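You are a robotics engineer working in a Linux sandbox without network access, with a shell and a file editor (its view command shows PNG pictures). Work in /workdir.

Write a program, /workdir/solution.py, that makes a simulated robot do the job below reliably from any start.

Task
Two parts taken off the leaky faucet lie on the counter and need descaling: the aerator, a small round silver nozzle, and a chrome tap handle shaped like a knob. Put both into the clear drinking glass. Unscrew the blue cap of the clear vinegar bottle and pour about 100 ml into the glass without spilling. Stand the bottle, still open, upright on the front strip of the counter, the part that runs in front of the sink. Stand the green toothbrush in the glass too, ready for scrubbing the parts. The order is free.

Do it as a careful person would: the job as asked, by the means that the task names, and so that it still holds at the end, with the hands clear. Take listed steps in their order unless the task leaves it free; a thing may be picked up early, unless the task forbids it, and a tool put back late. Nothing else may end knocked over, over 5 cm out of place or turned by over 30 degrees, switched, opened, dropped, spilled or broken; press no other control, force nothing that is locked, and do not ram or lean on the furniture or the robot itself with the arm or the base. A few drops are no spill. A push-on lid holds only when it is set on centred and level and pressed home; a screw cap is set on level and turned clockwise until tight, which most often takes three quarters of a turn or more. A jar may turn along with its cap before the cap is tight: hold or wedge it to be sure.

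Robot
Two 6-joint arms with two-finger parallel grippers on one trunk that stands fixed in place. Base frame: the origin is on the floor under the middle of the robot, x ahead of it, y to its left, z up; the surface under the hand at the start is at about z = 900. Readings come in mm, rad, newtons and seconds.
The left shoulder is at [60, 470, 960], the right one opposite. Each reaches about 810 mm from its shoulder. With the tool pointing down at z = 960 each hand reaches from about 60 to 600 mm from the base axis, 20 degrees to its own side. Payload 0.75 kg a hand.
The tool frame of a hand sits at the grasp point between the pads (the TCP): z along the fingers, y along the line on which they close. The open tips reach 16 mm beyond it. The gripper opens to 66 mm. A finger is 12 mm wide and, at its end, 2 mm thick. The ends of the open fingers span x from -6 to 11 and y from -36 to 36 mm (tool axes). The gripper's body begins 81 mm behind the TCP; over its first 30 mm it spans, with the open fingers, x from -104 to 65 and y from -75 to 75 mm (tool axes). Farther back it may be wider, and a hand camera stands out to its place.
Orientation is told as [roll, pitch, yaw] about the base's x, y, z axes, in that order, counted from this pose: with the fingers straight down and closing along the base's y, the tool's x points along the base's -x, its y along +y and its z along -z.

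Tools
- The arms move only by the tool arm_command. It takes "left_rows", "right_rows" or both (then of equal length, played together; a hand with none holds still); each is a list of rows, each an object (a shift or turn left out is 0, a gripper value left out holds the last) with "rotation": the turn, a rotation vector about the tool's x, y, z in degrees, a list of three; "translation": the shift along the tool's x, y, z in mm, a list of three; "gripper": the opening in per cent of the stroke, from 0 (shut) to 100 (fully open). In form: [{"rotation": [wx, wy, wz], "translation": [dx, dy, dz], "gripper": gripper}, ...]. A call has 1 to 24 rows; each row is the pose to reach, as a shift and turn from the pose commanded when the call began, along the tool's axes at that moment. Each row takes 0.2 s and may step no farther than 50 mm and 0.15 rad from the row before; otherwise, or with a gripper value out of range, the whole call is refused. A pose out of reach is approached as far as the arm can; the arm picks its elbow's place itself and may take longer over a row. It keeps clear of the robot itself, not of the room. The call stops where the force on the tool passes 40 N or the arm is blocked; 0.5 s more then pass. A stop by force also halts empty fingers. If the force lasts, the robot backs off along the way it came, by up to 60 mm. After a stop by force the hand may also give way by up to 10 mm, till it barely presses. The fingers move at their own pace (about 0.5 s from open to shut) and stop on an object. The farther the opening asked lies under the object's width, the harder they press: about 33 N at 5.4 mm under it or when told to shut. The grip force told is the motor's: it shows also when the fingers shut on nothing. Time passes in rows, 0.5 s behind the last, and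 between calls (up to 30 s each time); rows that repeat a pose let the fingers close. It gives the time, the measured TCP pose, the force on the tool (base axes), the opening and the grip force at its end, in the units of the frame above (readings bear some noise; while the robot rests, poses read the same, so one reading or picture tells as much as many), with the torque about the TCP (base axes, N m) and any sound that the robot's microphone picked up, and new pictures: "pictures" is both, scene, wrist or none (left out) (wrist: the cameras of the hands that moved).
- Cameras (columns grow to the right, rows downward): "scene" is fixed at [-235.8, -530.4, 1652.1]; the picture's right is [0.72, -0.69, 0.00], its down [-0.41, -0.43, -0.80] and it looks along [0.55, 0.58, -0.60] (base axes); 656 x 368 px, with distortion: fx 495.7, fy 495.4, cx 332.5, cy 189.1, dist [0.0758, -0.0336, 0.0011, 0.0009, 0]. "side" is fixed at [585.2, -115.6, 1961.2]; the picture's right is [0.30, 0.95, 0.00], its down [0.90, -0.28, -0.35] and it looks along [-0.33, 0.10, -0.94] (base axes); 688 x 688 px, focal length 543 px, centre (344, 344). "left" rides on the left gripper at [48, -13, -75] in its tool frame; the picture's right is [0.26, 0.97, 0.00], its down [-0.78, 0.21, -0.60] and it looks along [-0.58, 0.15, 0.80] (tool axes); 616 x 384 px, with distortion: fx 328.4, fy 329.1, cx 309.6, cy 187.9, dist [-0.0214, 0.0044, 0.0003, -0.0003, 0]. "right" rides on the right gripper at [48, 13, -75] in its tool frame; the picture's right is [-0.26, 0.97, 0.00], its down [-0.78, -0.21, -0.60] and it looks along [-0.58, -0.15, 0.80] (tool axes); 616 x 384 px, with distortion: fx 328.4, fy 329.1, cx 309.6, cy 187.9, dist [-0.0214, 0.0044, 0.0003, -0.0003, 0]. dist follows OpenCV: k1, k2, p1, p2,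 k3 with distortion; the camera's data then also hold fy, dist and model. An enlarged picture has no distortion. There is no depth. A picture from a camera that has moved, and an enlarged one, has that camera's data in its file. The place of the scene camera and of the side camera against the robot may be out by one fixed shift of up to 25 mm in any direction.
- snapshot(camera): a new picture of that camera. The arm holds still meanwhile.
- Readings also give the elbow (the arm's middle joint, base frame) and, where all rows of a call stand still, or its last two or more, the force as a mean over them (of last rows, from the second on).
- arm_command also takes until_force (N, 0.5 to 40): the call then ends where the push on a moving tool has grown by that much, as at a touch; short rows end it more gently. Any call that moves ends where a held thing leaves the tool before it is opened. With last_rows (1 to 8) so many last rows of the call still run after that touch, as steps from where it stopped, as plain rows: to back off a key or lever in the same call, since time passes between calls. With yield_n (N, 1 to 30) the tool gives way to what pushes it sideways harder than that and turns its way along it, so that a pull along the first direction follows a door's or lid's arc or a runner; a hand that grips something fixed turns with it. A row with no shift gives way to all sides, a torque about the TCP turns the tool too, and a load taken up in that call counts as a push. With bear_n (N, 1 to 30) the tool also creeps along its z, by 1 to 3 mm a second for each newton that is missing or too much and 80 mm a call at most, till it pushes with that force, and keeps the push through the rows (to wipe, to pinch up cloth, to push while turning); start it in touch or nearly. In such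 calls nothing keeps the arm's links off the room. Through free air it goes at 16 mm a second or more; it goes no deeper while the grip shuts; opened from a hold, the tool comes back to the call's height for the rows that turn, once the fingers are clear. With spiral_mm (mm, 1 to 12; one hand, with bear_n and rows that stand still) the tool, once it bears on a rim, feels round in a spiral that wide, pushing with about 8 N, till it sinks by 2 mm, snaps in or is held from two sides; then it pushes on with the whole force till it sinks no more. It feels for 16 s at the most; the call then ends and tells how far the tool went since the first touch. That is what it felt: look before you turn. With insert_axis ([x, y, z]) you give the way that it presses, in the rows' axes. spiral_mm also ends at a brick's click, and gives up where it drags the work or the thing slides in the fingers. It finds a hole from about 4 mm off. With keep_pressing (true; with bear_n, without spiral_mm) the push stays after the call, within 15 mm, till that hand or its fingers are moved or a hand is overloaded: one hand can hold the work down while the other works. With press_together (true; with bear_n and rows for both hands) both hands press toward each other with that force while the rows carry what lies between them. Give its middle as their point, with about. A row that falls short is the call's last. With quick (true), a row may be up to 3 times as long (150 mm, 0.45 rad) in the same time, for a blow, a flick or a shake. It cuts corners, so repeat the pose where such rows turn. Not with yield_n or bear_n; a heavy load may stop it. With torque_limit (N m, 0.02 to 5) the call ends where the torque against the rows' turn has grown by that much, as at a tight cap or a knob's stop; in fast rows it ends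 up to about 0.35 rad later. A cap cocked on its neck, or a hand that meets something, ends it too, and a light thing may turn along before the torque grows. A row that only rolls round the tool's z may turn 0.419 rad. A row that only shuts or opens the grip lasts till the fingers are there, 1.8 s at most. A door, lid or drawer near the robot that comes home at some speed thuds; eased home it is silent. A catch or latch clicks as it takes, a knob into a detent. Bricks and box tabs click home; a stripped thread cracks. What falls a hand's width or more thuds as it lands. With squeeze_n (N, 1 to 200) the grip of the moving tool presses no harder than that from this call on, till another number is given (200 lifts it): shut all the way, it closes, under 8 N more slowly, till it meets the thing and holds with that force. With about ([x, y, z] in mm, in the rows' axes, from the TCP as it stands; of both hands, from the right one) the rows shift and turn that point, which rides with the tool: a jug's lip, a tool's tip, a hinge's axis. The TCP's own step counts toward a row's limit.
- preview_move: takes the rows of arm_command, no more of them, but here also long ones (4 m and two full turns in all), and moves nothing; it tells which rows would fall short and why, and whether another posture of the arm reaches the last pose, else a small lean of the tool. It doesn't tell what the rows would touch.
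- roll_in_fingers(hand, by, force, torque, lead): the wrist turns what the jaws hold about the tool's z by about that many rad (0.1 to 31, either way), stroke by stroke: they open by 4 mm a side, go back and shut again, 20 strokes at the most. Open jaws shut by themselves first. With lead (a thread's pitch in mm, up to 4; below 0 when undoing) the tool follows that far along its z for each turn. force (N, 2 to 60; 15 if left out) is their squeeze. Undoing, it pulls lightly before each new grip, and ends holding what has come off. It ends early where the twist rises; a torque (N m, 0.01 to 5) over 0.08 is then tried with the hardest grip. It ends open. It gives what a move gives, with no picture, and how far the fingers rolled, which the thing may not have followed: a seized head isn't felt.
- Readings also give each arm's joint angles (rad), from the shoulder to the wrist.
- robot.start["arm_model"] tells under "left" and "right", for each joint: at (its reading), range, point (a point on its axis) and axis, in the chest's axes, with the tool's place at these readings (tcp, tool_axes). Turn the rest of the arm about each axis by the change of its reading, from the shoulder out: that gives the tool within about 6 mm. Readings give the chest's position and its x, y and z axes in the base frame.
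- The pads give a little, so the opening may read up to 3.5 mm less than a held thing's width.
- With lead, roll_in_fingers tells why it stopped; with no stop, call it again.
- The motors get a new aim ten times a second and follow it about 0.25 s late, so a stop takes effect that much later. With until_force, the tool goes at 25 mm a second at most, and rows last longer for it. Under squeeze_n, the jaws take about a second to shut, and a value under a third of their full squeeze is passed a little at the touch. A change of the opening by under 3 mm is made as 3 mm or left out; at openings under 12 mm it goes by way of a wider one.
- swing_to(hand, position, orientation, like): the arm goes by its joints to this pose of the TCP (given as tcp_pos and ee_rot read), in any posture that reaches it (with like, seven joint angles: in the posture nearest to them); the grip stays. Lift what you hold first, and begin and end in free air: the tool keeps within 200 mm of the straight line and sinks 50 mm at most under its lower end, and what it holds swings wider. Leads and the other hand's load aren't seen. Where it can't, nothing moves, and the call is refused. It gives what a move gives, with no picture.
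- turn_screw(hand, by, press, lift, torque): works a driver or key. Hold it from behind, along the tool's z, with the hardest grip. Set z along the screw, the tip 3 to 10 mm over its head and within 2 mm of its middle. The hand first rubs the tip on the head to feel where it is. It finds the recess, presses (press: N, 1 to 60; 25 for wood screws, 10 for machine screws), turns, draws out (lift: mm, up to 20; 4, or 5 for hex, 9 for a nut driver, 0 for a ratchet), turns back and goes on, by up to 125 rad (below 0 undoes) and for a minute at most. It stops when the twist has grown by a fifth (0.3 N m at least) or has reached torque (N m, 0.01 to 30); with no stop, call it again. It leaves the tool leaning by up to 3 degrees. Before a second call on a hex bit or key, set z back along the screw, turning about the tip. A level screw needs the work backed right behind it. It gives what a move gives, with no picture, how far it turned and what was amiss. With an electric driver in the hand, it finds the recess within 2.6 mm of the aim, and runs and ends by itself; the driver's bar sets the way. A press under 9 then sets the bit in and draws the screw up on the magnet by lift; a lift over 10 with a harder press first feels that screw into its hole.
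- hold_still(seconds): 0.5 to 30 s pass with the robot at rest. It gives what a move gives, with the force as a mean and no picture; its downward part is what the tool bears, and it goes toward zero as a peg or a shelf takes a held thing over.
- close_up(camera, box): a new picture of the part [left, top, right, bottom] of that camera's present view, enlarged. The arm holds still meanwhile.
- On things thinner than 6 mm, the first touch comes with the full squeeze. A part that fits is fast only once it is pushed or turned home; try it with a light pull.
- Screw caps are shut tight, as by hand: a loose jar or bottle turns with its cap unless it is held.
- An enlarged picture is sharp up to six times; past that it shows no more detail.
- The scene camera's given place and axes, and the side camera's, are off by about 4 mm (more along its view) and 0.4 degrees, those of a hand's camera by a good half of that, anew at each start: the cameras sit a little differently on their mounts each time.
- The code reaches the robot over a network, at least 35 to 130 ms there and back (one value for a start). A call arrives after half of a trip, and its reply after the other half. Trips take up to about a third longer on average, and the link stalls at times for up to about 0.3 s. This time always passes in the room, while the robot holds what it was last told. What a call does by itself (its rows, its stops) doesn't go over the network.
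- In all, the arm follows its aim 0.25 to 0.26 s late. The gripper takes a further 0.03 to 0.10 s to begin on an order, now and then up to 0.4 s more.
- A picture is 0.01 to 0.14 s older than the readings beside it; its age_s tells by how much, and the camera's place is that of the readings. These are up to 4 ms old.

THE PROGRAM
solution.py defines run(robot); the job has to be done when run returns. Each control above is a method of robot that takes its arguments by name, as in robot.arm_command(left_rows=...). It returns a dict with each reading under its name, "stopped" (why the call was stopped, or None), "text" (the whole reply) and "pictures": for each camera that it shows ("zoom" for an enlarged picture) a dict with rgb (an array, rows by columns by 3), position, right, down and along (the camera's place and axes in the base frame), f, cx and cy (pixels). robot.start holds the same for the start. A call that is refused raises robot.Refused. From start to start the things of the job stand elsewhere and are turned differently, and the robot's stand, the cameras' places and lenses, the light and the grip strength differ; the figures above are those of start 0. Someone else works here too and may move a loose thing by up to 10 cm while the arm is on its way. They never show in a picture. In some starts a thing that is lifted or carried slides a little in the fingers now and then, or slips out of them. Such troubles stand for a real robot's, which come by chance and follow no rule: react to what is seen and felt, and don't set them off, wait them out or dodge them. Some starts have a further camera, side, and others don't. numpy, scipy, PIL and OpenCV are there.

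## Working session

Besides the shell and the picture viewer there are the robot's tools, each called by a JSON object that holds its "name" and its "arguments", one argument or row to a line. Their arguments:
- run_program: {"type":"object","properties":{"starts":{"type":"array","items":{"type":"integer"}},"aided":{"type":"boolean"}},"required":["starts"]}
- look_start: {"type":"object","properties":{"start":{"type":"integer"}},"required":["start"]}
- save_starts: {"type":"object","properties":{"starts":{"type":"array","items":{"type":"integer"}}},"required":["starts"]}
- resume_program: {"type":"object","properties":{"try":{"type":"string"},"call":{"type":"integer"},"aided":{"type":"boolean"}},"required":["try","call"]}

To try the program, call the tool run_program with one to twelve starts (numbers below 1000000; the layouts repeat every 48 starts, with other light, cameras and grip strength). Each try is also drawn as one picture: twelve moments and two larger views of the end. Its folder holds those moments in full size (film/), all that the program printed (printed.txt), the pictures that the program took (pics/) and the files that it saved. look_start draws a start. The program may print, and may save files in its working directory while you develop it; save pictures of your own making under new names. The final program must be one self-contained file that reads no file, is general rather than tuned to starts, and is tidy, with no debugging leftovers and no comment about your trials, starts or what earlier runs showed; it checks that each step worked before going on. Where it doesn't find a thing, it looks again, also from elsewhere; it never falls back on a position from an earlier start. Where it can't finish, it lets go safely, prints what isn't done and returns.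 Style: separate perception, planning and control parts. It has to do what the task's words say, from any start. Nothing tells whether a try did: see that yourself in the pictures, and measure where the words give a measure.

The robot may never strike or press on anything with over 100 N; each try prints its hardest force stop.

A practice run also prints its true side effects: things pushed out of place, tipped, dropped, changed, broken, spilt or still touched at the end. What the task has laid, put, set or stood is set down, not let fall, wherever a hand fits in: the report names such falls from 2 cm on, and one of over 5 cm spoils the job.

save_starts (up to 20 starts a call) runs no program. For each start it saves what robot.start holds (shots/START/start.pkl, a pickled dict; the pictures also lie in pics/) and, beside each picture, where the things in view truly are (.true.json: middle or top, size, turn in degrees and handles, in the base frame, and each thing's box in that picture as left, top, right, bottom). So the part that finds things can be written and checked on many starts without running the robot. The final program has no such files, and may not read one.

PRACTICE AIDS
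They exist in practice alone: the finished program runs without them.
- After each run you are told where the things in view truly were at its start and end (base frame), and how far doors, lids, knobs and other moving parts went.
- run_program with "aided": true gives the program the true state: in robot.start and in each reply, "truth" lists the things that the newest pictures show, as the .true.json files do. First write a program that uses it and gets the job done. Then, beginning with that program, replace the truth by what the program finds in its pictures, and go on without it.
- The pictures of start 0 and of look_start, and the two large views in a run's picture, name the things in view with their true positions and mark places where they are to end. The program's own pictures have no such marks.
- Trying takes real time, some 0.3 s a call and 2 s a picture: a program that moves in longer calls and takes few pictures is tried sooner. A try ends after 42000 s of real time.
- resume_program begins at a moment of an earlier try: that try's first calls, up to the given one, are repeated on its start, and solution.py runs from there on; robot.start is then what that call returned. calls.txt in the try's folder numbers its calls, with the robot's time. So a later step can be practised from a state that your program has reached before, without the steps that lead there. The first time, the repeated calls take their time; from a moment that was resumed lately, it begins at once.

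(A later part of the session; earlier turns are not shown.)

```bash
cd /workdir && cat src/d_plan.py
```

```text
# ======================================================================================
# Planning
# ======================================================================================

Held = namedtuple("Held", "kind pose")      # the thing's pose in the tool's frame
Option = namedtuple("Option", "merit pose")
NO_OPTION = Option(-np.inf, None)
NOWHERE = shift(-UP * COUNTER)
RECEIVED = Held("toothbrush", shift((PAD[0], 0, 0)) @ attitude(0.0, 0.0) @ shift((-72, 0, -TAIL[0, 2])))

MARGIN = 28.0
PARK = deg([-20, -20, 60, 35, 95, 145])
POLE = lathe(np.array([(830, 40.0), (1700, 40.0)]))
PALM = np.array([(0, y, -103, 28) for y in (-50, -17, 17, 50)] + [(-40, 0, -105, 25), (-80, 0, -105, 25), (45, 15, -90, 25),
                (45, -15, -90, 25), (0, 0, -140, 38), (0, 0, -170, 38), (0, 0, -200, 38)], float)
FINGER = np.array([4.0, 16, 30, 46, 64])    # depths behind the fingertip
GAPE = {"bottle": OPEN, "cap": 50.0, "aerator": 46.0, "knob": 56.0, "toothbrush": 34.0}
WIDTH = {"bottle": (24, 66), "cap": (26, 35), "aerator": (19, 28), "knob": (27, 41), "toothbrush": (0.6, 19)}
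# Where the tool stops on its way to a grasp, in the grasp's frame; it looks at the first two.
APPROACH = {"bottle": [(0, 0, -95), (0, 0, -60), (0, 0, 0)], "aerator": [(12, 0, -85), (0, 0, -40), (0, 0, -30)],
            "knob": [(12, 0, -85), (0, 0, -40), (0, 0, -30)], "toothbrush": [(33, 0, -105), (21, 0, -60), (0, 0, -30)]}
LIFT = {"bottle": 35.0, "cap": 45.0, "aerator": 45.0, "knob": 45.0, "toothbrush": 45.0}
LIFT_REACH = 650.0      # how far out a shoulder lifts the bottle with strength to spare
# Tilt of the bottle in degrees, and how far its lip is then short of the glass's middle and over the rim.
POUR = np.array([(0, 76, 240), (30, 50, 148), (45, 28, 104), (60, 8, 60), (70, 6, 36), (80, 6, 24), (90, 6, 18)], float)
POUR_TILTS = deg([0, 20, 45, 60, 80, 100])


def raised(pose, height):
    return shift(UP * height) @ pose


def facing(pose):
    """The azimuth toward which a tool with level fingers leans."""
    return azimuth(pose[..., :3, 1]) - np.pi / 2


def pad_height(lean):
    """How high the pads' middle stands when the fingertips just clear the counter."""
    return 1.5 + 4 * np.cos(lean) + 5 * abs(np.sin(lean))


def approach(held, grasp):
    """The tool's way to a grasp."""
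    stages = shift(APPROACH[held.kind] + [(0, 0, 0)])
    way = grasp[..., None, :, :] @ stages
    if held.kind == "bottle":           # it fills the open hand, which therefore comes in at its neck
        way[..., :-1, 2, 3] = np.maximum(way[..., :-1, 2, 3], COUNTER + NECK)
    elif held.kind == "toothbrush":     # the looks are at its green grip
        way[..., :2, :3, 3] += place(grasp @ (held.pose - shift(PAD)))[..., None, :]
    else:                               # the looks are from steeply above
        steep = grasp @ shift(PAD) @ spin(1, np.maximum(np.arccos(np.minimum(-grasp[..., 2, 2], 1)) - deg(35), 0)) @ shift(-PAD)
        way[..., :2, :, :] = steep[..., None, :, :] @ stages[:2]
    return way


def lifting(chain, kind, grasp):
    """The tool's way up from a grasp; a bottle that stands too far out is first drawn nearer."""
    out = (place(grasp) - chain.shoulder) * [1, 1, 0]
    drawn = shift(3 * UP - unit(out) * np.maximum(norm(out)[..., None] - LIFT_REACH, 0) * (kind == "bottle")) @ grasp
    return np.stack([drawn, raised(drawn, LIFT[kind] - 3)], -3)


def departure(held, pose):
    """The tool's way from a thing that it has let go of."""
    if held.kind == "bottle":
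        return approach(held, pose)[..., ::-1, :, :]
    return pose[..., None, :, :] @ shift([(0, 0, 0), (0, 0, -55)])


def by_neck(held):
    """Whether the bottle or the toothbrush is held by its neck."""
    return norm(place(held.pose) - PAD) > (NECK - 30 if held.kind == "bottle" else 40)


def upright(held):
    """The lean of the tool that has the toothbrush pointing up."""
    return np.arctan2(-held.pose[0, 0], -held.pose[2, 0])


def receiving(arm, brush):
    """The tool pose(s) that take the upright toothbrush from the other hand."""
    return shift(place(brush @ shift((72, 0, TAIL[0, 2])))) @ attitude(-arm.side * deg(60), np.pi / 2) @ shift((-PAD[0], 0, 0))


def insertion(held, pose):
    """The tool's way into the glass, from where its load is well over the rim."""
    lowest = carry(pose @ held.pose, SHAPES[held.kind])[..., 2].min(-1)
    return np.stack([raised(pose, RIM + 42 - lowest[..., None]), pose], -3)


def pouring(glass, held, toward, side, tilt):
    """Tool pose(s) that tilt the bottle over the glass; side +1 pours to the tool's right."""
    back, height = (np.interp(np.degrees(tilt), POUR[:, 0], POUR[:, i])[..., None] for i in (1, 2))
    lip = carry(held.pose, UP[None] * MOUTH)[0] - [0, side * NECK_RADIUS, 0]
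    spot = place(glass) + UP * (RIM - COUNTER + height) + heading(toward + side * np.pi / 2) * back
    return shift(spot) @ attitude(toward, np.pi / 2, side * tilt) @ shift(-lip)


def bottle_keeps(tilt):
    """The most ml that stay in the bottle at this tilt."""
    height, across = grid(np.arange(3.5, MOUTH), np.arange(-31.75, 32, 0.5))
    radius = np.where(height > 187, NECK_RADIUS, np.interp(height, *BOTTLE.T) - 1.5)
    under_lip = (height - MOUTH) * np.cos(tilt) + (across + NECK_RADIUS) * np.sin(tilt) < 0
    return np.sqrt(np.maximum(radius ** 2 - across ** 2, 0))[under_lip].sum() / 1000


def wall_gap(points):
    """How near the points (in the glass's frame) come to its wall."""
    middle = np.interp(points[..., 2], *GLASS.T) - GLASS_WALL / 2
    return np.hypot(norm(points[..., :2]) - middle, np.maximum(points[..., 2] - GLASS[-1, 0], 0)).min(-1) - GLASS_WALL / 2


def finger_edges(opening):
    depth, side, face, edge = grid(np.arange(0, 66, 4.0), [-1, 1], [0, 1], [-1, 1])
    return np.c_[3 + edge * (5.5 + 0.2 * depth), side * (opening / 2 + face * (2 + 0.35 * depth)), 16 - depth]


def shown(lens, poses, points):
    """The share of the points that a hand's camera sees, past its own open fingers, from each tool pose."""
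    field, edges = np.ones(lens.size[::-1], np.float32), finger_edges(OPEN)
    for finger in (edges[edges[:, 1] > 0], edges[edges[:, 1] < 0]):
        cv2.fillConvexPoly(field, cv2.convexHull(lens.pixels(carry(inv(lens.mount), finger)).astype(np.int32)), 0)
    pixels = lens.pixels(carry(inv(poses @ lens.mount), points)).astype(np.float32)
    return cv2.remap(cv2.erode(field, disc(6)), pixels, None, cv2.INTER_NEAREST).mean(1)


def spheres(chain, q, opening, held=None):
    """Middles and radii of balls that cover the arm; the first ones are the fingers and what they hold."""
    depth, side = grid(FINGER, [-1, 1])
    balls = np.c_[np.full_like(depth, 3), side * (opening / 2 + 1 + 0.175 * depth), 16 - depth, 6 + 0.2 * depth]
    if held:
        points = SHAPES[held.kind]
        balls = np.vstack([np.pad(carry(held.pose, points[::len(points) // 70 * 2 + 1]), ((0, 0), (0, 1))), balls])
    balls = np.vstack([balls, PALM])
    shoulder, elbow, wrist, tool = chain.frames(q)
    share = np.linspace(0.2, 1, 5)[:, None]
    links = [place(a)[..., None, :] * share + place(b)[..., None, :] * (1 - share) for a, b in ((elbow, shoulder), (elbow, wrist))]
    return np.concatenate([carry(tool, balls[:, :3]), *links], -2), np.r_[balls[:, 3], np.full(10, 38.0)]


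class Room:
    """The room that one arm has, with its fingers set and its load in hand."""

    def __init__(self, scene, arm, opening, held=None, but=(), other=None):
        self.chain, self.opening, self.held = arm.chain, opening, held
        self.tree = cKDTree(np.vstack([POLE, scene.clutter, *scene.points(but)]))
        self.other = other

    def gaps(self, middles, radii):
        gaps = np.minimum(self.tree.query(middles, distance_upper_bound=120)[0], 120) - radii
        if self.other:
            for balls in self.other[0]:
                gaps = np.minimum(gaps, (cdist(middles.reshape(-1, 3), balls) - self.other[1]).min(1).reshape(gaps.shape) - radii)
        return gaps

    def clearance(self, q, landing=False):
        """The arm's least distance from anything; when landing, fingers and load may touch the counter."""
        middles, radii = spheres(self.chain, q, self.opening, self.held)
        heights = middles[..., 2] - radii - COUNTER
        return np.minimum(self.gaps(middles, radii).min(-1), heights[..., -len(PALM) - 10 if landing else 0:].min(-1))

    def rate(self, ways, least=8.0):
        """Merit of each way (ways x poses): its clearance, less for awkward postures; -inf if it cannot be gone."""
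        q = self.chain.solve(np.concatenate([ways[:, :1]] + [
            shift((place(ways[:, i + 1]) - place(ways[:, i])) * -share)[:, None] @ ways[:, i + 1, None]
            for i in range(ways.shape[1] - 1) for share in (0.5, 0)], 1))
        merit = np.full(len(ways), -np.inf)
        fit = ~np.isnan(q).any((1, 2)) & (abs(np.diff(q, axis=1)).max((1, 2), initial=0) < 0.8)
        if fit.any():
            q = q[fit]
            clearance = self.clearance(q, landing=True).min(1)
            merit[fit] = np.where(clearance > least, np.minimum(clearance, MARGIN) - self.strain(q).max(1), -np.inf)
        return merit

    def strain(self, q):
        """Grows where the arm is stretched (friction then reads as a great force), folded, twisted or heavily loaded."""
        elbow, wrist, tool = (place(frame) - self.chain.shoulder for frame in self.chain.frames(q)[1:])
        lever = norm((0.8 * elbow + 0.85 * wrist + 0.85 * tool)[..., :2]) * (bool(self.held) and self.held.kind == "bottle")
        return (np.maximum(norm(wrist) - 520, 0) / 9) ** 2 + np.maximum(170 - norm(wrist[..., :2]), 0) / 4 \
            + np.maximum(0.35 - abs(q[..., 4]), 0) * 20 + abs(q[..., 3]) * 4 + np.maximum(abs(q[..., 5]) - 2.6, 0) * 20 \
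            + np.maximum(lever - 1080, 0) / 5


def best(merits, poses):
    index = np.argmax(merits) if len(merits) else None
    return NO_OPTION if index is None or np.isinf(merits[index]) else Option(merits[index], poses[index])


class Planner:
    """Chooses hands, grasps, places and paths, for the scene as it is now."""

    def __init__(self, scene, arms):
        self.scene, self.arms = scene, arms
        self.merits = {}    # of the holds that have been judged

    def other(self, arm):
        return self.arms[arm is self.arms[0]]

    def room(self, arm, but=(), sweep=()):
        """The arm's room as things stand now, with the other arm where it is and in the postures of its sweep."""
        other = self.other(arm)
        return Room(self.scene, arm, arm.width, arm.held, but, spheres(other.chain, np.array([other.goal, *sweep]), other.width, other.held))

    def route(self, arm, goal):
        """Joint waypoints to the goal, with clear straight lines between them."""
        if np.isnan(goal).any():
            raise NoPath(f"a pose is out of the {arm.hand} arm's reach")
        room, chain, ends = self.room(arm), arm.chain, np.array([arm.goal, goal])
        allowed, end_balls = room.clearance(ends) - 3, spheres(chain, ends, OPEN)[0]
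        nodes = [arm.goal, goal, *self.detours(arm, arm.goal, goal), *self.detours(arm, goal, arm.goal)]
        balls = spheres(chain, np.array(nodes), OPEN)[0]
        length = norm(balls[:, None] - balls).max(-1) + 60 * abs(np.array(nodes)[:, None] - nodes).max(-1) + 80

        @lru_cache(maxsize=None)
        def free(i, j):
            path = np.linspace(nodes[i], nodes[j], int(length[i, j] / 25))
            away = norm(spheres(chain, path, OPEN)[0][:, None] - end_balls).max(-1)
            if arm.held and arm.held.kind == "bottle":
                wrist, tool = chain.frames(path)[2:]
                if (tool @ arm.held.pose)[:, 2, 2].min() < 0.85 or norm((place(wrist) - chain.shoulder)[:, :2]).min() < 110:
                    return False
            return (room.clearance(path) > np.minimum(MARGIN, (allowed + 0.12 * away).min(1))).all()

        stops = range(2, len(nodes))
        ways = [(0, *via, 1) for count in (0, 1, 2) for via in itertools.permutations(stops, count)]
        for way in sorted(ways, key=lambda way: length[way[:-1], way[1:]].sum()):
            if free(*way[-2:]) and all(map(free, way[:-1], way[1:])):
                return [nodes[i] for i in way[1:]]
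        raise NoPath(f"the {arm.hand} arm has no clear path")

    @staticmethod
    def detours(arm, q, other):
        """Postures above and behind q, also with the tool turned as at the other end, and drawn-in ones at q's azimuth."""
        tool, turned = arm.chain.tool(np.array([q, other]))
        up, back = grid([0, 60, 130, 220, 320], [0, 70, 160, 280])
        moved = arm.chain.solve(shift(UP * up[1:, None] - heading(arm.chain.toward(place(tool))) * back[1:, None]) @ tool)
        over = arm.chain.solve(shift(place(tool - turned) + np.outer([70, 140, 220], UP)) @ turned)
        drawn = [[q[0], *deg(shape), q[5]] for shape in ((-20, 60, 0, 100), (-20, 45, 0, 60), (-30, 80, 0, 0))]
        return [*moved[abs(moved - q).max(1) < 1.7], *over[~np.isnan(over[:, 0])], *np.array(drawn)]

    def grasps(self, arm, kind, thing):
        """Tool poses that take the thing, what each then holds, and their merits."""
        plane, toward, pad, bank = arm.chain.toward(place(thing)), azimuth(thing[:3, 0]), PAD, 0.0
        if kind == "bottle":
            skew, lean, height = grid(deg(np.arange(-48, 49, 8)), [np.pi / 2], [120, NECK + 3])
            way = toward = plane + skew
            cost, spot, pad = 10 * abs(skew) + 12 * (height > NECK), UP * height[:, None], np.outer(height < NECK, [0, 0, -14])
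        elif kind == "toothbrush":
            skew, lean, bank, along = grid(deg([-12, 0, 12]), deg(np.arange(-40, 41, 10)), deg([-12, 0, 12]), [0.0, 64, 72, 84])
            way = toward = toward + skew
            cost = 40 * abs(skew) + 8 * abs(lean) + 40 * abs(bank) + abs(along - 72) / 3 * (along > 0)
            cost[(along > 0) & (bank != 0)] = np.inf    # banked fingertips ride over the thin neck
            spot = along[:, None] * thing[:3, 0] + UP * (pad_height(lean) + 8 * abs(bank))[:, None]
        else:
            skew, lean = grid(deg(np.arange(-150, 151, 15)), deg(np.arange(0, 61, 10)))
            way, cost = plane + skew, 2 * abs(skew) + 8 * lean
            if kind == "knob":
                across = abs(np.sin(way - toward))
                cost, spot = cost + np.where(across > 0.6, np.inf, 6 * across), UP * 38
            else:
                toward, spot = way, UP * pad_height(lean)[:, None]
        poses = shift(place(thing) + spot) @ attitude(way, lean) @ spin(0, bank) @ shift(-np.array(pad))
        helds = inv(poses) @ shift(place(thing)) @ spin(2, toward)
        if kind == "toothbrush":
            helds[:, 1, 3] = -4 * helds[:, 1, 2]
        ways = np.concatenate([approach(Held(kind, helds), poses), lifting(arm.chain, kind, poses)], 1)
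        if kind == "bottle":
            for i, held in enumerate(helds):
                cost[i] += MARGIN - Room(self.scene, arm, OPEN, Held(kind, held), [kind]).rate(ways[i, None, -3:], least=0)[0]
        return poses, helds, Room(self.scene, arm, GAPE[kind], but=[kind]).rate(ways) - cost

    def pick(self, arms, kind, thing, sequel, enough=999):
        """The grasp that does best together with its sequel; the option's pose is (arm, tool pose, held)."""
        options = [(merit, arm, pose, Held(kind, held)) for arm in arms
                   for pose, held, merit in zip(*self.grasps(arm, kind, thing)) if merit > -np.inf]
        chosen, workable = NO_OPTION, set()
        for merit, arm, pose, held in sorted(options, key=lambda option: -option[0]):
            if merit + MARGIN <= chosen.merit or len(workable) == enough:
                break
            hold = (sequel, arm, *np.round(held.pose[:3, :3] * [4, 4, 20]).ravel(), round(norm(place(held.pose)) / 9))
            if hold not in self.merits:
                self.merits[hold] = sequel(arm, held).merit
            if self.merits[hold] > -np.inf:
                workable.add(hold)
                chosen = max(chosen, Option(merit + self.merits[hold], (arm, pose, held)), key=lambda option: option.merit)
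        return chosen

    def use(self, arm, held):
        """How the thing is put to use from this hold."""
        return {"bottle": self.pour, "toothbrush": self.stand}.get(held.kind, self.drop)(arm, held)

    def grasp(self, kind):
        """The grasp to take the thing with: such that it can then be used, or else be passed on."""
        thing = self.scene.things[kind]
        choice = self.pick(self.arms, kind, thing, self.use)
        if choice.merit < 5:
            choice = max(choice, self.pick(self.arms, kind, thing, self.pass_on, enough=6), key=lambda option: option.merit)
        return choice

    def pass_on(self, arm, held):
        return (self.handover if held.kind == "toothbrush" else self.relay)(arm, held)

    def spots(self, arm, held, low, high):
        """Tool poses that set the held thing down in that part of the counter, where it then is, and their merits."""
        skews = deg(np.arange(-135, 181, 45) if held.kind == "toothbrush" else [-24, 0, 24])
        x, y, skew = grid(np.arange(low[0], high[0] + 1, 25.0), np.arange(low[1], high[1] + 1, 30.0), skews)
        points = np.c_[x, y, 0 * x + COUNTER]
        things = standing(points, arm.chain.toward(points) + skew - facing(inv(held.pose))) @ shift(-SHAPES[held.kind].mean(0) * [1, 1, 0])
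        poses = things @ inv(held.pose)
        loaded = Room(self.scene, arm, WIDTH[held.kind][1], held, [held.kind])
        merits = loaded.rate(np.stack([raised(poses, LIFT[held.kind]), poses], 1), least=18)
        merits += Room(self.scene, arm, GAPE[held.kind], but=[held.kind]).rate(departure(held, poses)) - MARGIN
        return poses, things, merits - 3 * abs(skew) / skews.max()

    def relay(self, arm, held):
        """Where to set the thing down so that it can be taken anew, and then used."""
        edge = self.scene.edge
        poses, things, merits = self.spots(arm, held, (edge + 45, -270), (edge + 220, 330))
        merits = merits - np.maximum(edge + 15 - carry(things, SHAPES[held.kind])[..., 0].min(1), 0)
        options = [NO_OPTION]
        for taker in sorted(self.arms, key=lambda worker: norm(place(self.scene.things["glass"]) - worker.chain.shoulder)):
            handy = merits - np.maximum(norm(place(things) - taker.chain.shoulder) - 500, 0) / 3
            for i in np.argsort(-handy)[:80]:
                if merits[i] == -np.inf or len(options) > 8:
                    break
                retake = self.pick([taker], held.kind, things[i], self.use)
                if retake.pose:
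                    options.append(Option(merits[i] + retake.merit - 3 * MARGIN, poses[i]))
        return max(options, key=lambda option: option.merit)

    def handover(self, arm, held):
        """Where to hold out the toothbrush, upright and over the counter, for the other hand to take its neck."""
        if by_neck(held):
            return NO_OPTION
        taker = self.other(arm)
        x, y, z = grid(self.scene.edge + np.arange(-50, 140, 30), np.arange(-160, 161, 40), [1040, 1100, 1160, 1220])
        poses = shift(np.c_[x, y, z]) @ attitude(-arm.side * deg(60), upright(held)) @ shift(-place(held.pose))
        merits = Room(self.scene, arm, GAPE[held.kind], held, [held.kind]).rate(departure(held, poses), least=15)
        merits += Room(self.scene, taker, OPEN, but=[held.kind]).rate(approach(RECEIVED, receiving(taker, poses @ held.pose)), least=15)
        merits += self.stand(taker, RECEIVED).merit - 3 * MARGIN - np.maximum(self.scene.edge + 70 - x, 0) / 8 - (z - 1040) / 30
        return best(merits, poses)

    def grasp_if(self, kind, other, pose):
        """The grasp of one thing, supposing that another stood at about that pose."""
        scene = copy.copy(self.scene)
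        scene.things = {**scene.things, other: pose}
        scene.clutter = np.vstack([scene.clutter, *carry(shift(14 * heading(deg([0, 90, 180, 270]))) @ pose, SHAPES[other])])
        return Planner(scene, self.arms).grasp(kind)

    def blocker(self, kind):
        """The thing that would best be moved aside, so that this one can be taken; None if that would not help."""
        movable = self.scene.things.keys() - {kind, "glass", "cap"}
        options = [Option(self.grasp_if(kind, other, NOWHERE).merit, other) for other in movable]
        return max([NO_OPTION, *options], key=lambda option: option.merit).pose

    def prospect(self, kind, pose):
        """How well the things that are yet to go into the glass can be handled, once this one stands there."""
        waiting = self.scene.things.keys() - {kind, "glass", "cap", None if self.scene.capped else "bottle"}
        return sum(max(self.grasp_if(other, kind, pose).merit, -200) for other in waiting)

    def rest(self, arm, held):
        """Where to leave the thing: out of the arms' way, and the bottle in front of the sink."""
        scene, lanes = self.scene, []
        poses, things, merits = self.spots(arm, held, (scene.edge + 60, scene.sink - 570), (scene.edge + 215, scene.sink + 570))
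        for kind in scene.things.keys() - {held.kind, "cap"}:
            for point in carry(scene.things[kind], np.outer([-35, 20, 75] if kind == "toothbrush" else [0], [1, 0, 0])):
                ways = sorted((worker.chain.shoulder - point for worker in self.arms), key=norm)
                lanes += [point + np.arange(0, 340, 20)[:, None] * unit(way) for way in (ways if kind == "glass" else ways[:1])]
        aside = cKDTree(np.vstack(lanes)[:, :2]).query(place(things)[:, :2])[0]
        astray = np.maximum(abs(place(things)[:, 1] - scene.sink) - 240, 0) * (held.kind == "bottle")
        merits += np.minimum(aside, 190) / 3 - np.maximum(90 - aside, 0) - astray / 4 - 25 * (astray > 0)
        unhindered, options = self.prospect(held.kind, NOWHERE), [NO_OPTION]
        while len(options) < 12 and merits.max() > max(option.merit for option in options) + 5:
            index = merits.argmax()
            options.append(Option(merits[index] + min(self.prospect(held.kind, things[index]) - unhindered, 0), poses[index]))
            merits[norm(place(things - things[index])) < 55] = -np.inf
        return max(options, key=lambda option: option.merit)

    def station(self, arm, held):
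        """A pose that holds the bottle out to the other hand, leaning toward it."""
        other = self.other(arm)
        x, y, z = grid([190.0, 220, 250], other.side * np.array([85, 115, 145]), [1045.0, 1070])
        points = np.c_[x, y, z]
        lean = other.chain.toward(points)
        poses = shift(points) @ spin(2, lean) @ spin(1, deg(-15)) @ spin(2, -lean) @ attitude(arm.chain.toward(points), np.pi / 2)
        poses = poses @ shift((0, 0, 14))
        merits = Room(self.scene, arm, OPEN, held, ["bottle"]).rate(poses[:, None])
        merits += Room(self.scene, other, OPEN, but=["bottle"]).rate(np.stack([
            self.cap_grasp(other, poses @ held.pose) @ shift(-UP * back) for back in (55, 0)], 1))
        return best(merits - norm(points - [220, other.side * 115, 1045]) / 10, poses)

    @staticmethod
    def cap_grasp(arm, bottle):
        top = bottle @ shift(UP * (CAP_TOP + 2))
        local = (heading(arm.chain.toward(place(top)))[..., None, :] @ bottle[..., :3, :3])[..., 0, :]
        return top @ attitude(azimuth(local), 0.0)

    def pour(self, arm, held):
        """The direction of the tool and the side to pour to, as the option's pose."""
        if by_neck(held):
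            return NO_OPTION
        glass = self.scene.things["glass"]
        choices, ways, costs = [], [], []
        for side, skew in itertools.product((1, -1), deg(np.arange(-45, 46, 15))):
            toward = arm.chain.toward(place(glass))
            for _ in range(3):
                toward = arm.chain.toward(place(pouring(glass, held, toward, side, deg(85)))) + skew
            choices.append((toward, side))
            ways.append(pouring(glass, held, toward, side, POUR_TILTS))
            costs.append(6 * abs(skew) + 4 * (side != arm.side))
        merits = np.minimum(Room(self.scene, arm, OPEN, held, ["bottle", "glass"]).rate(np.array(ways)),
                            Room(self.scene, arm, 2 * BOTTLE[0, 1], but=["bottle"]).rate(np.array(ways)) + 12)
        return best(merits - costs, choices)

    def drop(self, arm, held):
        """The pose that has the held part as deep in the glass as the opened fingers allow, and the knob upright."""
        glass, shape = self.scene.things["glass"], carry(held.pose, SHAPES[held.kind])
        lean, ahead, depth = grid(deg(np.arange(0, 75, 5)), np.arange(-12.0, 13, 3), np.arange(6.0, 62, 4))
        poses = shift(np.c_[ahead, 0 * ahead, GLASS[-1, 0] - depth]) @ attitude(0.0, lean) @ shift(-(shape.max(0) + shape.min(0)) / 2)
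        tilt = np.arccos(np.clip((poses @ held.pose)[:, 2, 2], -1, 1)) * (held.kind == "knob")
        poses, lean, depth, tilt, ahead = (a[tilt < deg(11)] for a in (poses, lean, depth, tilt, ahead))
        gap = wall_gap(carry(poses, np.vstack([shape, finger_edges(WIDTH[held.kind][1])])))
        merits = np.where(gap > 2, np.minimum(gap, 5) * 3 + depth / 3 - 25 * tilt - abs(ahead) / 6 - 25, -np.inf)
        chosen = [np.where(lean == value, merits, -np.inf).argmax() for value in np.unique(lean[merits > -np.inf])]
        index, skew = grid(np.array(chosen, int), deg(np.arange(-45, 46, 15)))
        poses = standing(place(glass), arm.chain.toward(place(glass)) + skew) @ poses[index]
        room = Room(self.scene, arm, WIDTH[held.kind][1], held, [held.kind, "glass"])
        return best(room.rate(insertion(held, poses)) + np.minimum(merits[index], 0) - 2 * abs(skew), poses)

    def stand(self, arm, held):
        """The pose that has the toothbrush upright, with its tail on the middle of the glass's floor."""
        if not by_neck(held):
            return NO_OPTION
        tip = carry(held.pose, TAIL)[0]
        spot = place(self.scene.things["glass"]) + UP * (GLASS_FLOOR - COUNTER)
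        skew, tilt = grid(deg(np.arange(-60, 61, 10)), deg([-6, 0, 6]))
        poses = shift(spot) @ attitude(arm.chain.toward(spot) + skew, upright(held) + tilt) @ shift(-tip)
        ways = insertion(held, poses)
        merits = Room(self.scene, arm, GAPE[held.kind], held, [held.kind, "glass"]).rate(ways)
        merits += Room(self.scene, arm, GAPE[held.kind], but=[held.kind]).rate(departure(held, poses), least=5) - MARGIN
        return best(merits - 60 * abs(tilt) - 3 * abs(skew), poses)

    def viewpoint(self, arm, height, sweep):
        """Joints that give the arm's camera a clear, slanting view of the glass at that height, all through the other's sweep."""
        target, rise, distance = place(self.scene.things["glass"]) + UP * height, deg(30), 230
        turned, tipped, factor, roll, off = grid(deg(np.arange(-60, 61, 15)), deg([-4, 0, 8]), [1, 1.25, 1.55, 1.9, 2.3],
                                                 deg([-150, -70, 0, 70, 150]), deg([36, 43, 50]))
        sight = shift(target) @ attitude(arm.chain.toward(target) + turned, np.pi / 2 - rise - tipped, roll)
        eyes = sight @ shift(-UP * distance * factor[:, None])
        poses = eyes @ spin(1, off) @ shift(-place(arm.camera.lens.mount))
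        line = target - sight[:, None, :3, 2] * np.linspace(70, distance * factor, 8).T[..., None]
        unhidden = self.room(arm, ["glass"], sweep).gaps(line, 0).min(1)
        column = place(self.scene.things["glass"]) + lathe(np.array([(15, 31.0), (height, 36.0), (height + 90, 15.0)]), 8)
        merits = self.room(arm, sweep=sweep).rate(poses[:, None], least=20) + np.minimum(unhidden, 55)
        merits += 80 * shown(arm.camera.lens, poses, column) - 25 * abs(tipped) - 8 * factor - abs(roll) - 4 * off - 6 * abs(turned)
        option = best(merits, poses)
        if option.pose is None:
            raise NoPath(f"the {arm.hand} camera has no view of the glass")
        return arm.chain.solve(option.pose)
```

```bash
cd /workdir && cat src/e_arm.py; sed -n 1,170p src/f_job.py
```

```text
# ======================================================================================
# Control
# ======================================================================================

class Arm:
    """One arm with its gripper and camera. The aim leads the soft joints by their sag and friction."""

    def __init__(self, robot, hand):
        self.robot, self.hand = robot, hand
        self.chain = Chain(robot.start["arm_model"][hand], np.array(robot.start["chest position"]))
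        self.side = np.sign(self.chain.shoulder[1])
        self.read(robot.start)
        self.aim = self.goal = self.q
        self.held = None
        self.camera = Camera(self.chain, robot.start["pictures"][hand], self.q)

    def read(self, reply):
        self.q = np.array(reply[self.hand + "_joint angles"])[JOINTS]
        self.width = reply[self.hand + "_grip_width"]
        self.clock = reply["clock"]

    @property
    def pose(self):
        return self.chain.tool(self.q)

    @property
    def miss(self):
        """Where the TCP is, seen from where it was sent."""
        return place(self.pose) - place(self.chain.tool(self.goal))

    def holds(self, kind):
        return bool(self.held) and self.held.kind == kind

    def give(self, q):
        """Sag and friction band of the joints at q."""
        shoulder, elbow, wrist, tool = self.chain.frames(q)
        pivots = np.array([place(frame) for frame in (shoulder, shoulder, elbow, wrist, wrist, wrist)])
        axes = np.array([UP, shoulder[:3, 1], elbow[:3, 1], wrist[:3, 2], wrist[:3, 1], tool[:3, 2]])
        masses = [((pivots[1] + pivots[2]) / 2, [0, 0.8, 0, 0, 0, 0]), ((pivots[2] + pivots[4]) / 2, [0, 0.8, 0.8, 0, 0, 0]),
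                  ((pivots[4] + place(tool)) / 2, [0, 0.9, 0.9, 0.9, 0.9, 0]), (place(tool), 0.38 * self.holds("bottle"))]
        torque = self.chain.signs * sum((np.cross(centre - pivots, -9.81e-3 * UP) * axes).sum(1) * mass for centre, mass in masses)
        sag = np.array([0, 0.114, 0, 0, 0, 0]) + torque * [0, 0.169, 0.11, 0.455, 0.255, 0]
        friction = np.array([0.22, 0.527, 0, 0.25, 0.27, 0.25]) + abs(torque) * [0, 0.088, 0.11, 0, 0, 0]
        return deg(sag), deg(np.maximum(friction, 0.05))

    def lead(self, path):
        """The aims that make the joints follow the path."""
        q, aims = self.q, []
        sag, friction = self.give(q)
        play = np.clip((self.aim - q + sag) / friction, -1, 1)
        for following in path:
            play = np.clip(play + (following - q) / deg(0.1), -1, 1)
            sag, friction = self.give(following)
            aims.append(following - sag + friction * play)
            q = following
        return aims

    def send(self, aims, opening=None):
        steps, last = [], self.aim
        for aim in aims:
            step = inv(self.chain.as_read(last)) @ self.chain.as_read(aim)
            count = int(max(norm(place(step)) / 44, norm(rotvec(step)) / 0.14)) + 1
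            steps += list(np.linspace(last, aim, count + 1)[1:])
            last = aim
        for first in range(0, len(steps), 24):
            batch = np.array(steps[first:first + 24])
            rows = [{"translation": place(pose).tolist(), "rotation": np.degrees(rotvec(pose)).tolist()}
                    for pose in inv(self.chain.as_read(self.aim)) @ self.chain.as_read(batch)]
            if opening is not None:
                rows = [dict(row, gripper=float(np.clip(100 * opening / OPEN, 0, 100))) for row in rows]
            try:
                reply = self.robot.arm_command(**{self.hand + "_rows": rows})
            except self.robot.Refused as refusal:
                self.goal = self.q
                raise Setback(f"the {self.hand} arm refused: {refusal}") from refusal
            self.finish(reply, batch[-1])

    def finish(self, reply, aim):
        self.read(reply)
        self.aim = aim
        if reply["stopped"]:
            self.aim = self.goal = self.q
            raise Setback(f"the {self.hand} arm stopped: {reply['stopped']}")
        if any("out of reach" in key for key in reply):
            self.aim = self.goal = self.q
            with suppress(self.robot.Refused):
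                self.read(self.swing_to(self.aim))
            raise Setback(f"the {self.hand} arm fell short of a pose")

    def follow(self, path, opening=None):
        """Run through the joint path, one row for each of its points."""
        if np.isnan(path).any():
            raise Setback(f"a pose is out of the {self.hand} arm's reach")
        self.goal = path[-1]
        self.send(self.lead(path), opening)

    def swing_to(self, aim):
        pose = self.chain.as_read(aim)
        with warnings.catch_warnings():
            warnings.simplefilter("ignore")
            angles = Rotation.from_matrix((pose @ spin(1, np.pi))[:3, :3]).as_euler("xyz")
        return self.robot.swing_to(hand=self.hand, position=place(pose).tolist(), orientation=angles.tolist(),
                                   like=np.insert(aim, 2, 0).tolist())

    def swing(self, q):
        """Go to q by the joints, which also works where the wrist passes through straight; in halves if refused."""
        aim = self.lead([q])[0]
        try:
            reply = self.swing_to(aim)
        except self.robot.Refused:
            if abs(q - self.goal).max() < 0.2:
                return self.follow(np.linspace(self.goal, q, 5)[1:])
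            self.swing((self.goal + q) / 2)
            return self.swing(q)
        self.goal = q
        self.finish(reply, aim)
        self.wait(0.8)

    def glide(self, pose, step=15.0):
        """Move the tool on a straight line to the pose."""
        self.follow(self.chain.solve(between(self.chain.tool(self.goal), pose, step)))

    def screw(self, pose, roll):
        """Glide to the pose rolled about its z by that angle, the long way round if need be."""
        start = self.chain.tool(self.goal)
        first = azimuth((inv(pose) @ start)[:3, 0])
        shares = np.linspace(0, 1, int(abs(roll - first) / 0.13) + 2)[1:]
        self.follow(self.chain.solve(shift(place(start - pose) * (1 - shares[:, None])) @ pose @ spin(2, first + shares * (roll - first))))

    def trim(self, tolerance=1.0):
        """Work off what the joints are still short of their goal."""
        for _ in range(3):
            short = self.goal - self.q
            if norm(self.miss) < tolerance and abs(short).max() < deg(0.4):
                return
            sag, friction = self.give(self.goal)
            lead = self.aim - self.q + sag
            lead = np.where(np.sign(short) * lead > 0.8 * friction, lead, 0.8 * np.sign(short) * friction)
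            self.send([np.where(abs(short) > deg([0.07, 0.07, 0.07, 0.2, 0.15, 0.2]), self.goal - sag + lead, self.aim)] * 2)

    def sink(self, most, step=3.0):
        """Lower the tool till it stays behind its goal, as on touching; tells whether it did within `most` mm."""
        for _ in range(int(np.ceil(most / step))):
            self.glide(raised(self.chain.tool(self.goal), -step))
            if self.miss[2] > 4:
                return True
        return False

    def land(self, pose):
        """Come down on the counter at the pose."""
        self.glide(raised(pose, 20 if self.held else 7), 8)
        self.trim()
        if self.miss[2] > 5:
            raise Setback(f"something is under the {self.hand} hand")
        if not self.sink(45):
            raise Setback(f"the {self.hand} hand did not meet the counter")
        self.relax()

    def relax(self):
        """Stay where the arm has got to, resting lightly on what it has met."""
        sag, friction = self.give(self.q)
        self.goal = self.q
        self.send([self.q - sag + 0.4 * friction * np.sign(sag) * [0, 1, 1, 0, 0, 0]] * 2)

    def grip(self, opening):
        self.send([self.aim] * 2, opening)

    def release(self, opening):
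        self.held = None
        self.grip(opening)
        self.wait(0.5)

    def has_hold(self):
        low, high = WIDTH[self.held.kind]
        return low < self.width < high

    def check_hold(self):
        if not self.has_hold():
            raise Setback(f"the {self.hand} hand has no hold on the {self.held.kind}")

    def wait(self, seconds):
        self.read(self.robot.hold_still(seconds=seconds))

    def look(self):
        return View(self.camera, self.robot.snapshot(camera=self.hand)["pictures"][self.hand], self.q)

    def zoom(self, point, half):
        """An enlarged picture of what lies within `half` mm of the point."""
        lens, local = self.camera.lens, carry(inv(self.camera.pose(self.q)), point[None])[0]
        middle, reach = lens.pixels(local), half * lens.focal[0] * norm(local) / local[2] ** 2
        box = np.clip([middle - reach, middle + reach], 0, lens.size)
        if local[2] < 30 or (box[1] - box[0]).min() < 20:
            return self.look()
        return View(self.camera, self.robot.close_up(camera=self.hand, box=box.ravel().tolist())["pictures"]["zoom"], self.q)


# ======================================================================================
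# The job
# ======================================================================================

READY = deg([0, -20, 60, 0, 100, 0])
SURVEY = deg([(45, -20, 70, -40, 90, -120), (85, 10, 60, -60, 80, -150), (55, -10, 50, -10, 50, -160), (55, -5, 40, 30, 75, 120),
              (55, -25, 55, -5, 80, 150), (30, -20, 95, 25, 45, 130), (5, 10, 45, 50, 75, 155), (0, -25, 45, 30, 100, 135)])
ASIDES = deg([(0, 0, 0, 0, 0, 0), (-8, 0, 0, 0, 0, 0), (0, 8, -8, 0, 6, 0)])
OVER_PARTS = 76.0   # mm over the glass's floor
FLOW = 13.0         # ml for each step of the pour
DRY, EMPTIED = deg([60, 98])    # tilts of the bottle at which nothing runs yet, and nothing is left
LOOK_SIZE = {"bottle": 45, "glass": 62, "aerator": 36, "knob": 42, "toothbrush": 62}


def need(option, what):
    if option.pose is None:
        raise NoRoom(f"there is no room to {what}")
    return option.pose


def sight_bottle(holder, watcher, blue):
    """The hold that the bottle is seen in by the other hand's camera, going by that blue part of its top."""
    bottle = holder.pose @ holder.held.pose
    points = carry(bottle, blue)
    moved, share = fit_blue(watcher.zoom(points.mean(0), 55), points)
    if share < 0.35:
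        raise Setback("the bottle's top is not to be seen")
    return Held("bottle", inv(holder.pose) @ shift(moved) @ bottle)


class Pour:
    """One hand tilts the bottle over the glass while the other one's camera watches the level rise."""

    def __init__(self, scene, arm, watcher, toward, side):
        self.scene, self.arm, self.watcher, self.toward, self.side = scene, arm, watcher, toward, side
        self.held, self.tilt = arm.held, 0.0

    def pose(self, tilt):
        return pouring(self.scene.things["glass"], self.held, self.toward, self.side, tilt)

    def tip(self, tilt, step):
        tilts = np.linspace(self.tilt, tilt, int(np.ceil(abs(tilt - self.tilt) / step - 0.01)) + 1)[1:]
        self.tilt = tilt
        self.arm.follow(self.arm.chain.solve(self.pose(tilts)))

    def look(self):
        """The ml that the glass shows."""
        glass = self.scene.things["glass"]
        view = self.watcher.zoom(place(glass) + UP * 62, 72)
        if find_ring(view, "glass", glass, 6) is None:
            raise Setback("the glass is no longer under the bottle")
        poured, distinct = liquid_in(view, glass)
        return poured * (distinct > 0.018)

    def dose(self):
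        """Pour the dose, in one go if all goes well, and top it up if the calm level is short."""
        self.tip(DRY, deg(3))
        self.arm.wait(1)
        self.held = sight_bottle(self.arm, self.watcher, BLUE_COLLAR)
        self.tip(DRY + deg(3), deg(3))
        poured = self.look()
        reached = self.tilt
        for _ in range(4):
            if poured > DOSE - 10 or reached >= EMPTIED:
                break
            if reached > self.tilt:
                self.tip(reached - deg(4), deg(1.5))
            self.bout(DOSE - poured)
            reached = self.tilt
            self.tip(reached - deg(4), deg(2))
            self.tip(reached - deg(9), deg(1.25))
            self.arm.wait(3)
            poured = self.look()
        print(f"The glass holds about {poured:.0f} ml.")
        if abs(poured - DOSE) > 25:
            raise DeadEnd("the glass does not hold the dose")

    def bout(self, lacking):
        """Tilt on, at a steady flow once it runs, till the level is about to reach the dose."""
        onset = None
        while self.tilt < EMPTIED:
            yields = (bottle_keeps(self.tilt) - bottle_keeps(self.tilt + deg(2))) / deg(2)
            self.tip(self.tilt + min(FLOW / yields * (1.4 if onset is None else 1), deg(1.6)), deg(2))
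            poured = self.look()
            if onset is None and poured > DOSE - lacking + 3:
                onset = self.tilt
            if onset is not None:
                if poured > DOSE - min(13, lacking / 2) or bottle_keeps(onset) - bottle_keeps(self.tilt) > 1.5 * lacking + 10:
                    return

    def right(self):
        """Tilt back gently, and let the lip drip off over the glass on the way."""
        if self.arm.holds("bottle"):
            if self.tilt > DRY:
                self.tip(DRY, deg(1.5))
                self.arm.wait(1.5)
            self.held = self.arm.held
            self.tip(0.0, deg(3))


class Job:
    """The steps of the job. Each raises Setback where it fails, and can then be begun anew."""

    def __init__(self, robot):
        self.arms = [Arm(robot, hand) for hand in ("left", "right")]
        self.scene = Scene()
        self.asides = itertools.cycle(ASIDES)
        self.vouched = {}   # till when a search vouches for a thing's place, although close looks make nothing of it

    @property
    def planner(self):
        return Planner(self.scene, self.arms)

    # Getting about

    def go(self, arm, q):
        if abs(arm.goal - q).max() > 1e-3:
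            for via in self.planner.route(arm, q):
                if arm.holds("bottle"):
                    count = int(max(abs(via - arm.goal).max() / 0.07, norm(place(arm.chain.tool(via) - arm.pose)) / 20)) + 2
                    arm.follow(np.linspace(arm.goal, via, count)[1:])
                else:
                    arm.swing(via)

    def reach(self, arm, pose):
        self.go(arm, arm.chain.solve(pose))

    def park(self, arm):
        if not arm.held:
            self.go(arm, PARK)

    # Finding things

    def survey(self):
        """Look the counter over from high above, calibrate the arms and find everything."""
        views, aside = [], next(self.asides)
        for arm in self.arms:
            arm.swing(READY)
        for arm in self.arms:
            for q in (*SURVEY + aside, PARK):
                arm.swing(q)
                views.append(arm.look())
        self.scene.learn([arm.camera for arm in self.arms], views)
        for kind in THINGS:
            with suppress(Setback):
                self.locate(kind)

    def look_over(self):
        """Pictures of the whole counter from the hands that are free, from other places each time."""
        views, aside = [], next(self.asides)
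        for arm in self.arms:
            if not arm.held:
                self.park(self.planner.other(arm))
                for q in (*SURVEY + aside, PARK):
                    with suppress(NoPath):
                        if self.planner.room(arm).clearance(q) > 2 * MARGIN:
                            self.go(arm, q)
                            views.append(arm.look())
        return views

    def search(self, kind):
        """Find a thing that is not where it was."""
        views, before = [], self.scene.things.get(kind)
        for _ in ASIDES:
            views += self.look_over()
            if self.scene.find(kind, views):
                if before is not None and norm(place(self.scene.things[kind] - before)) < 6:
                    self.vouched[kind] = max(arm.clock for arm in self.arms) + 75
```

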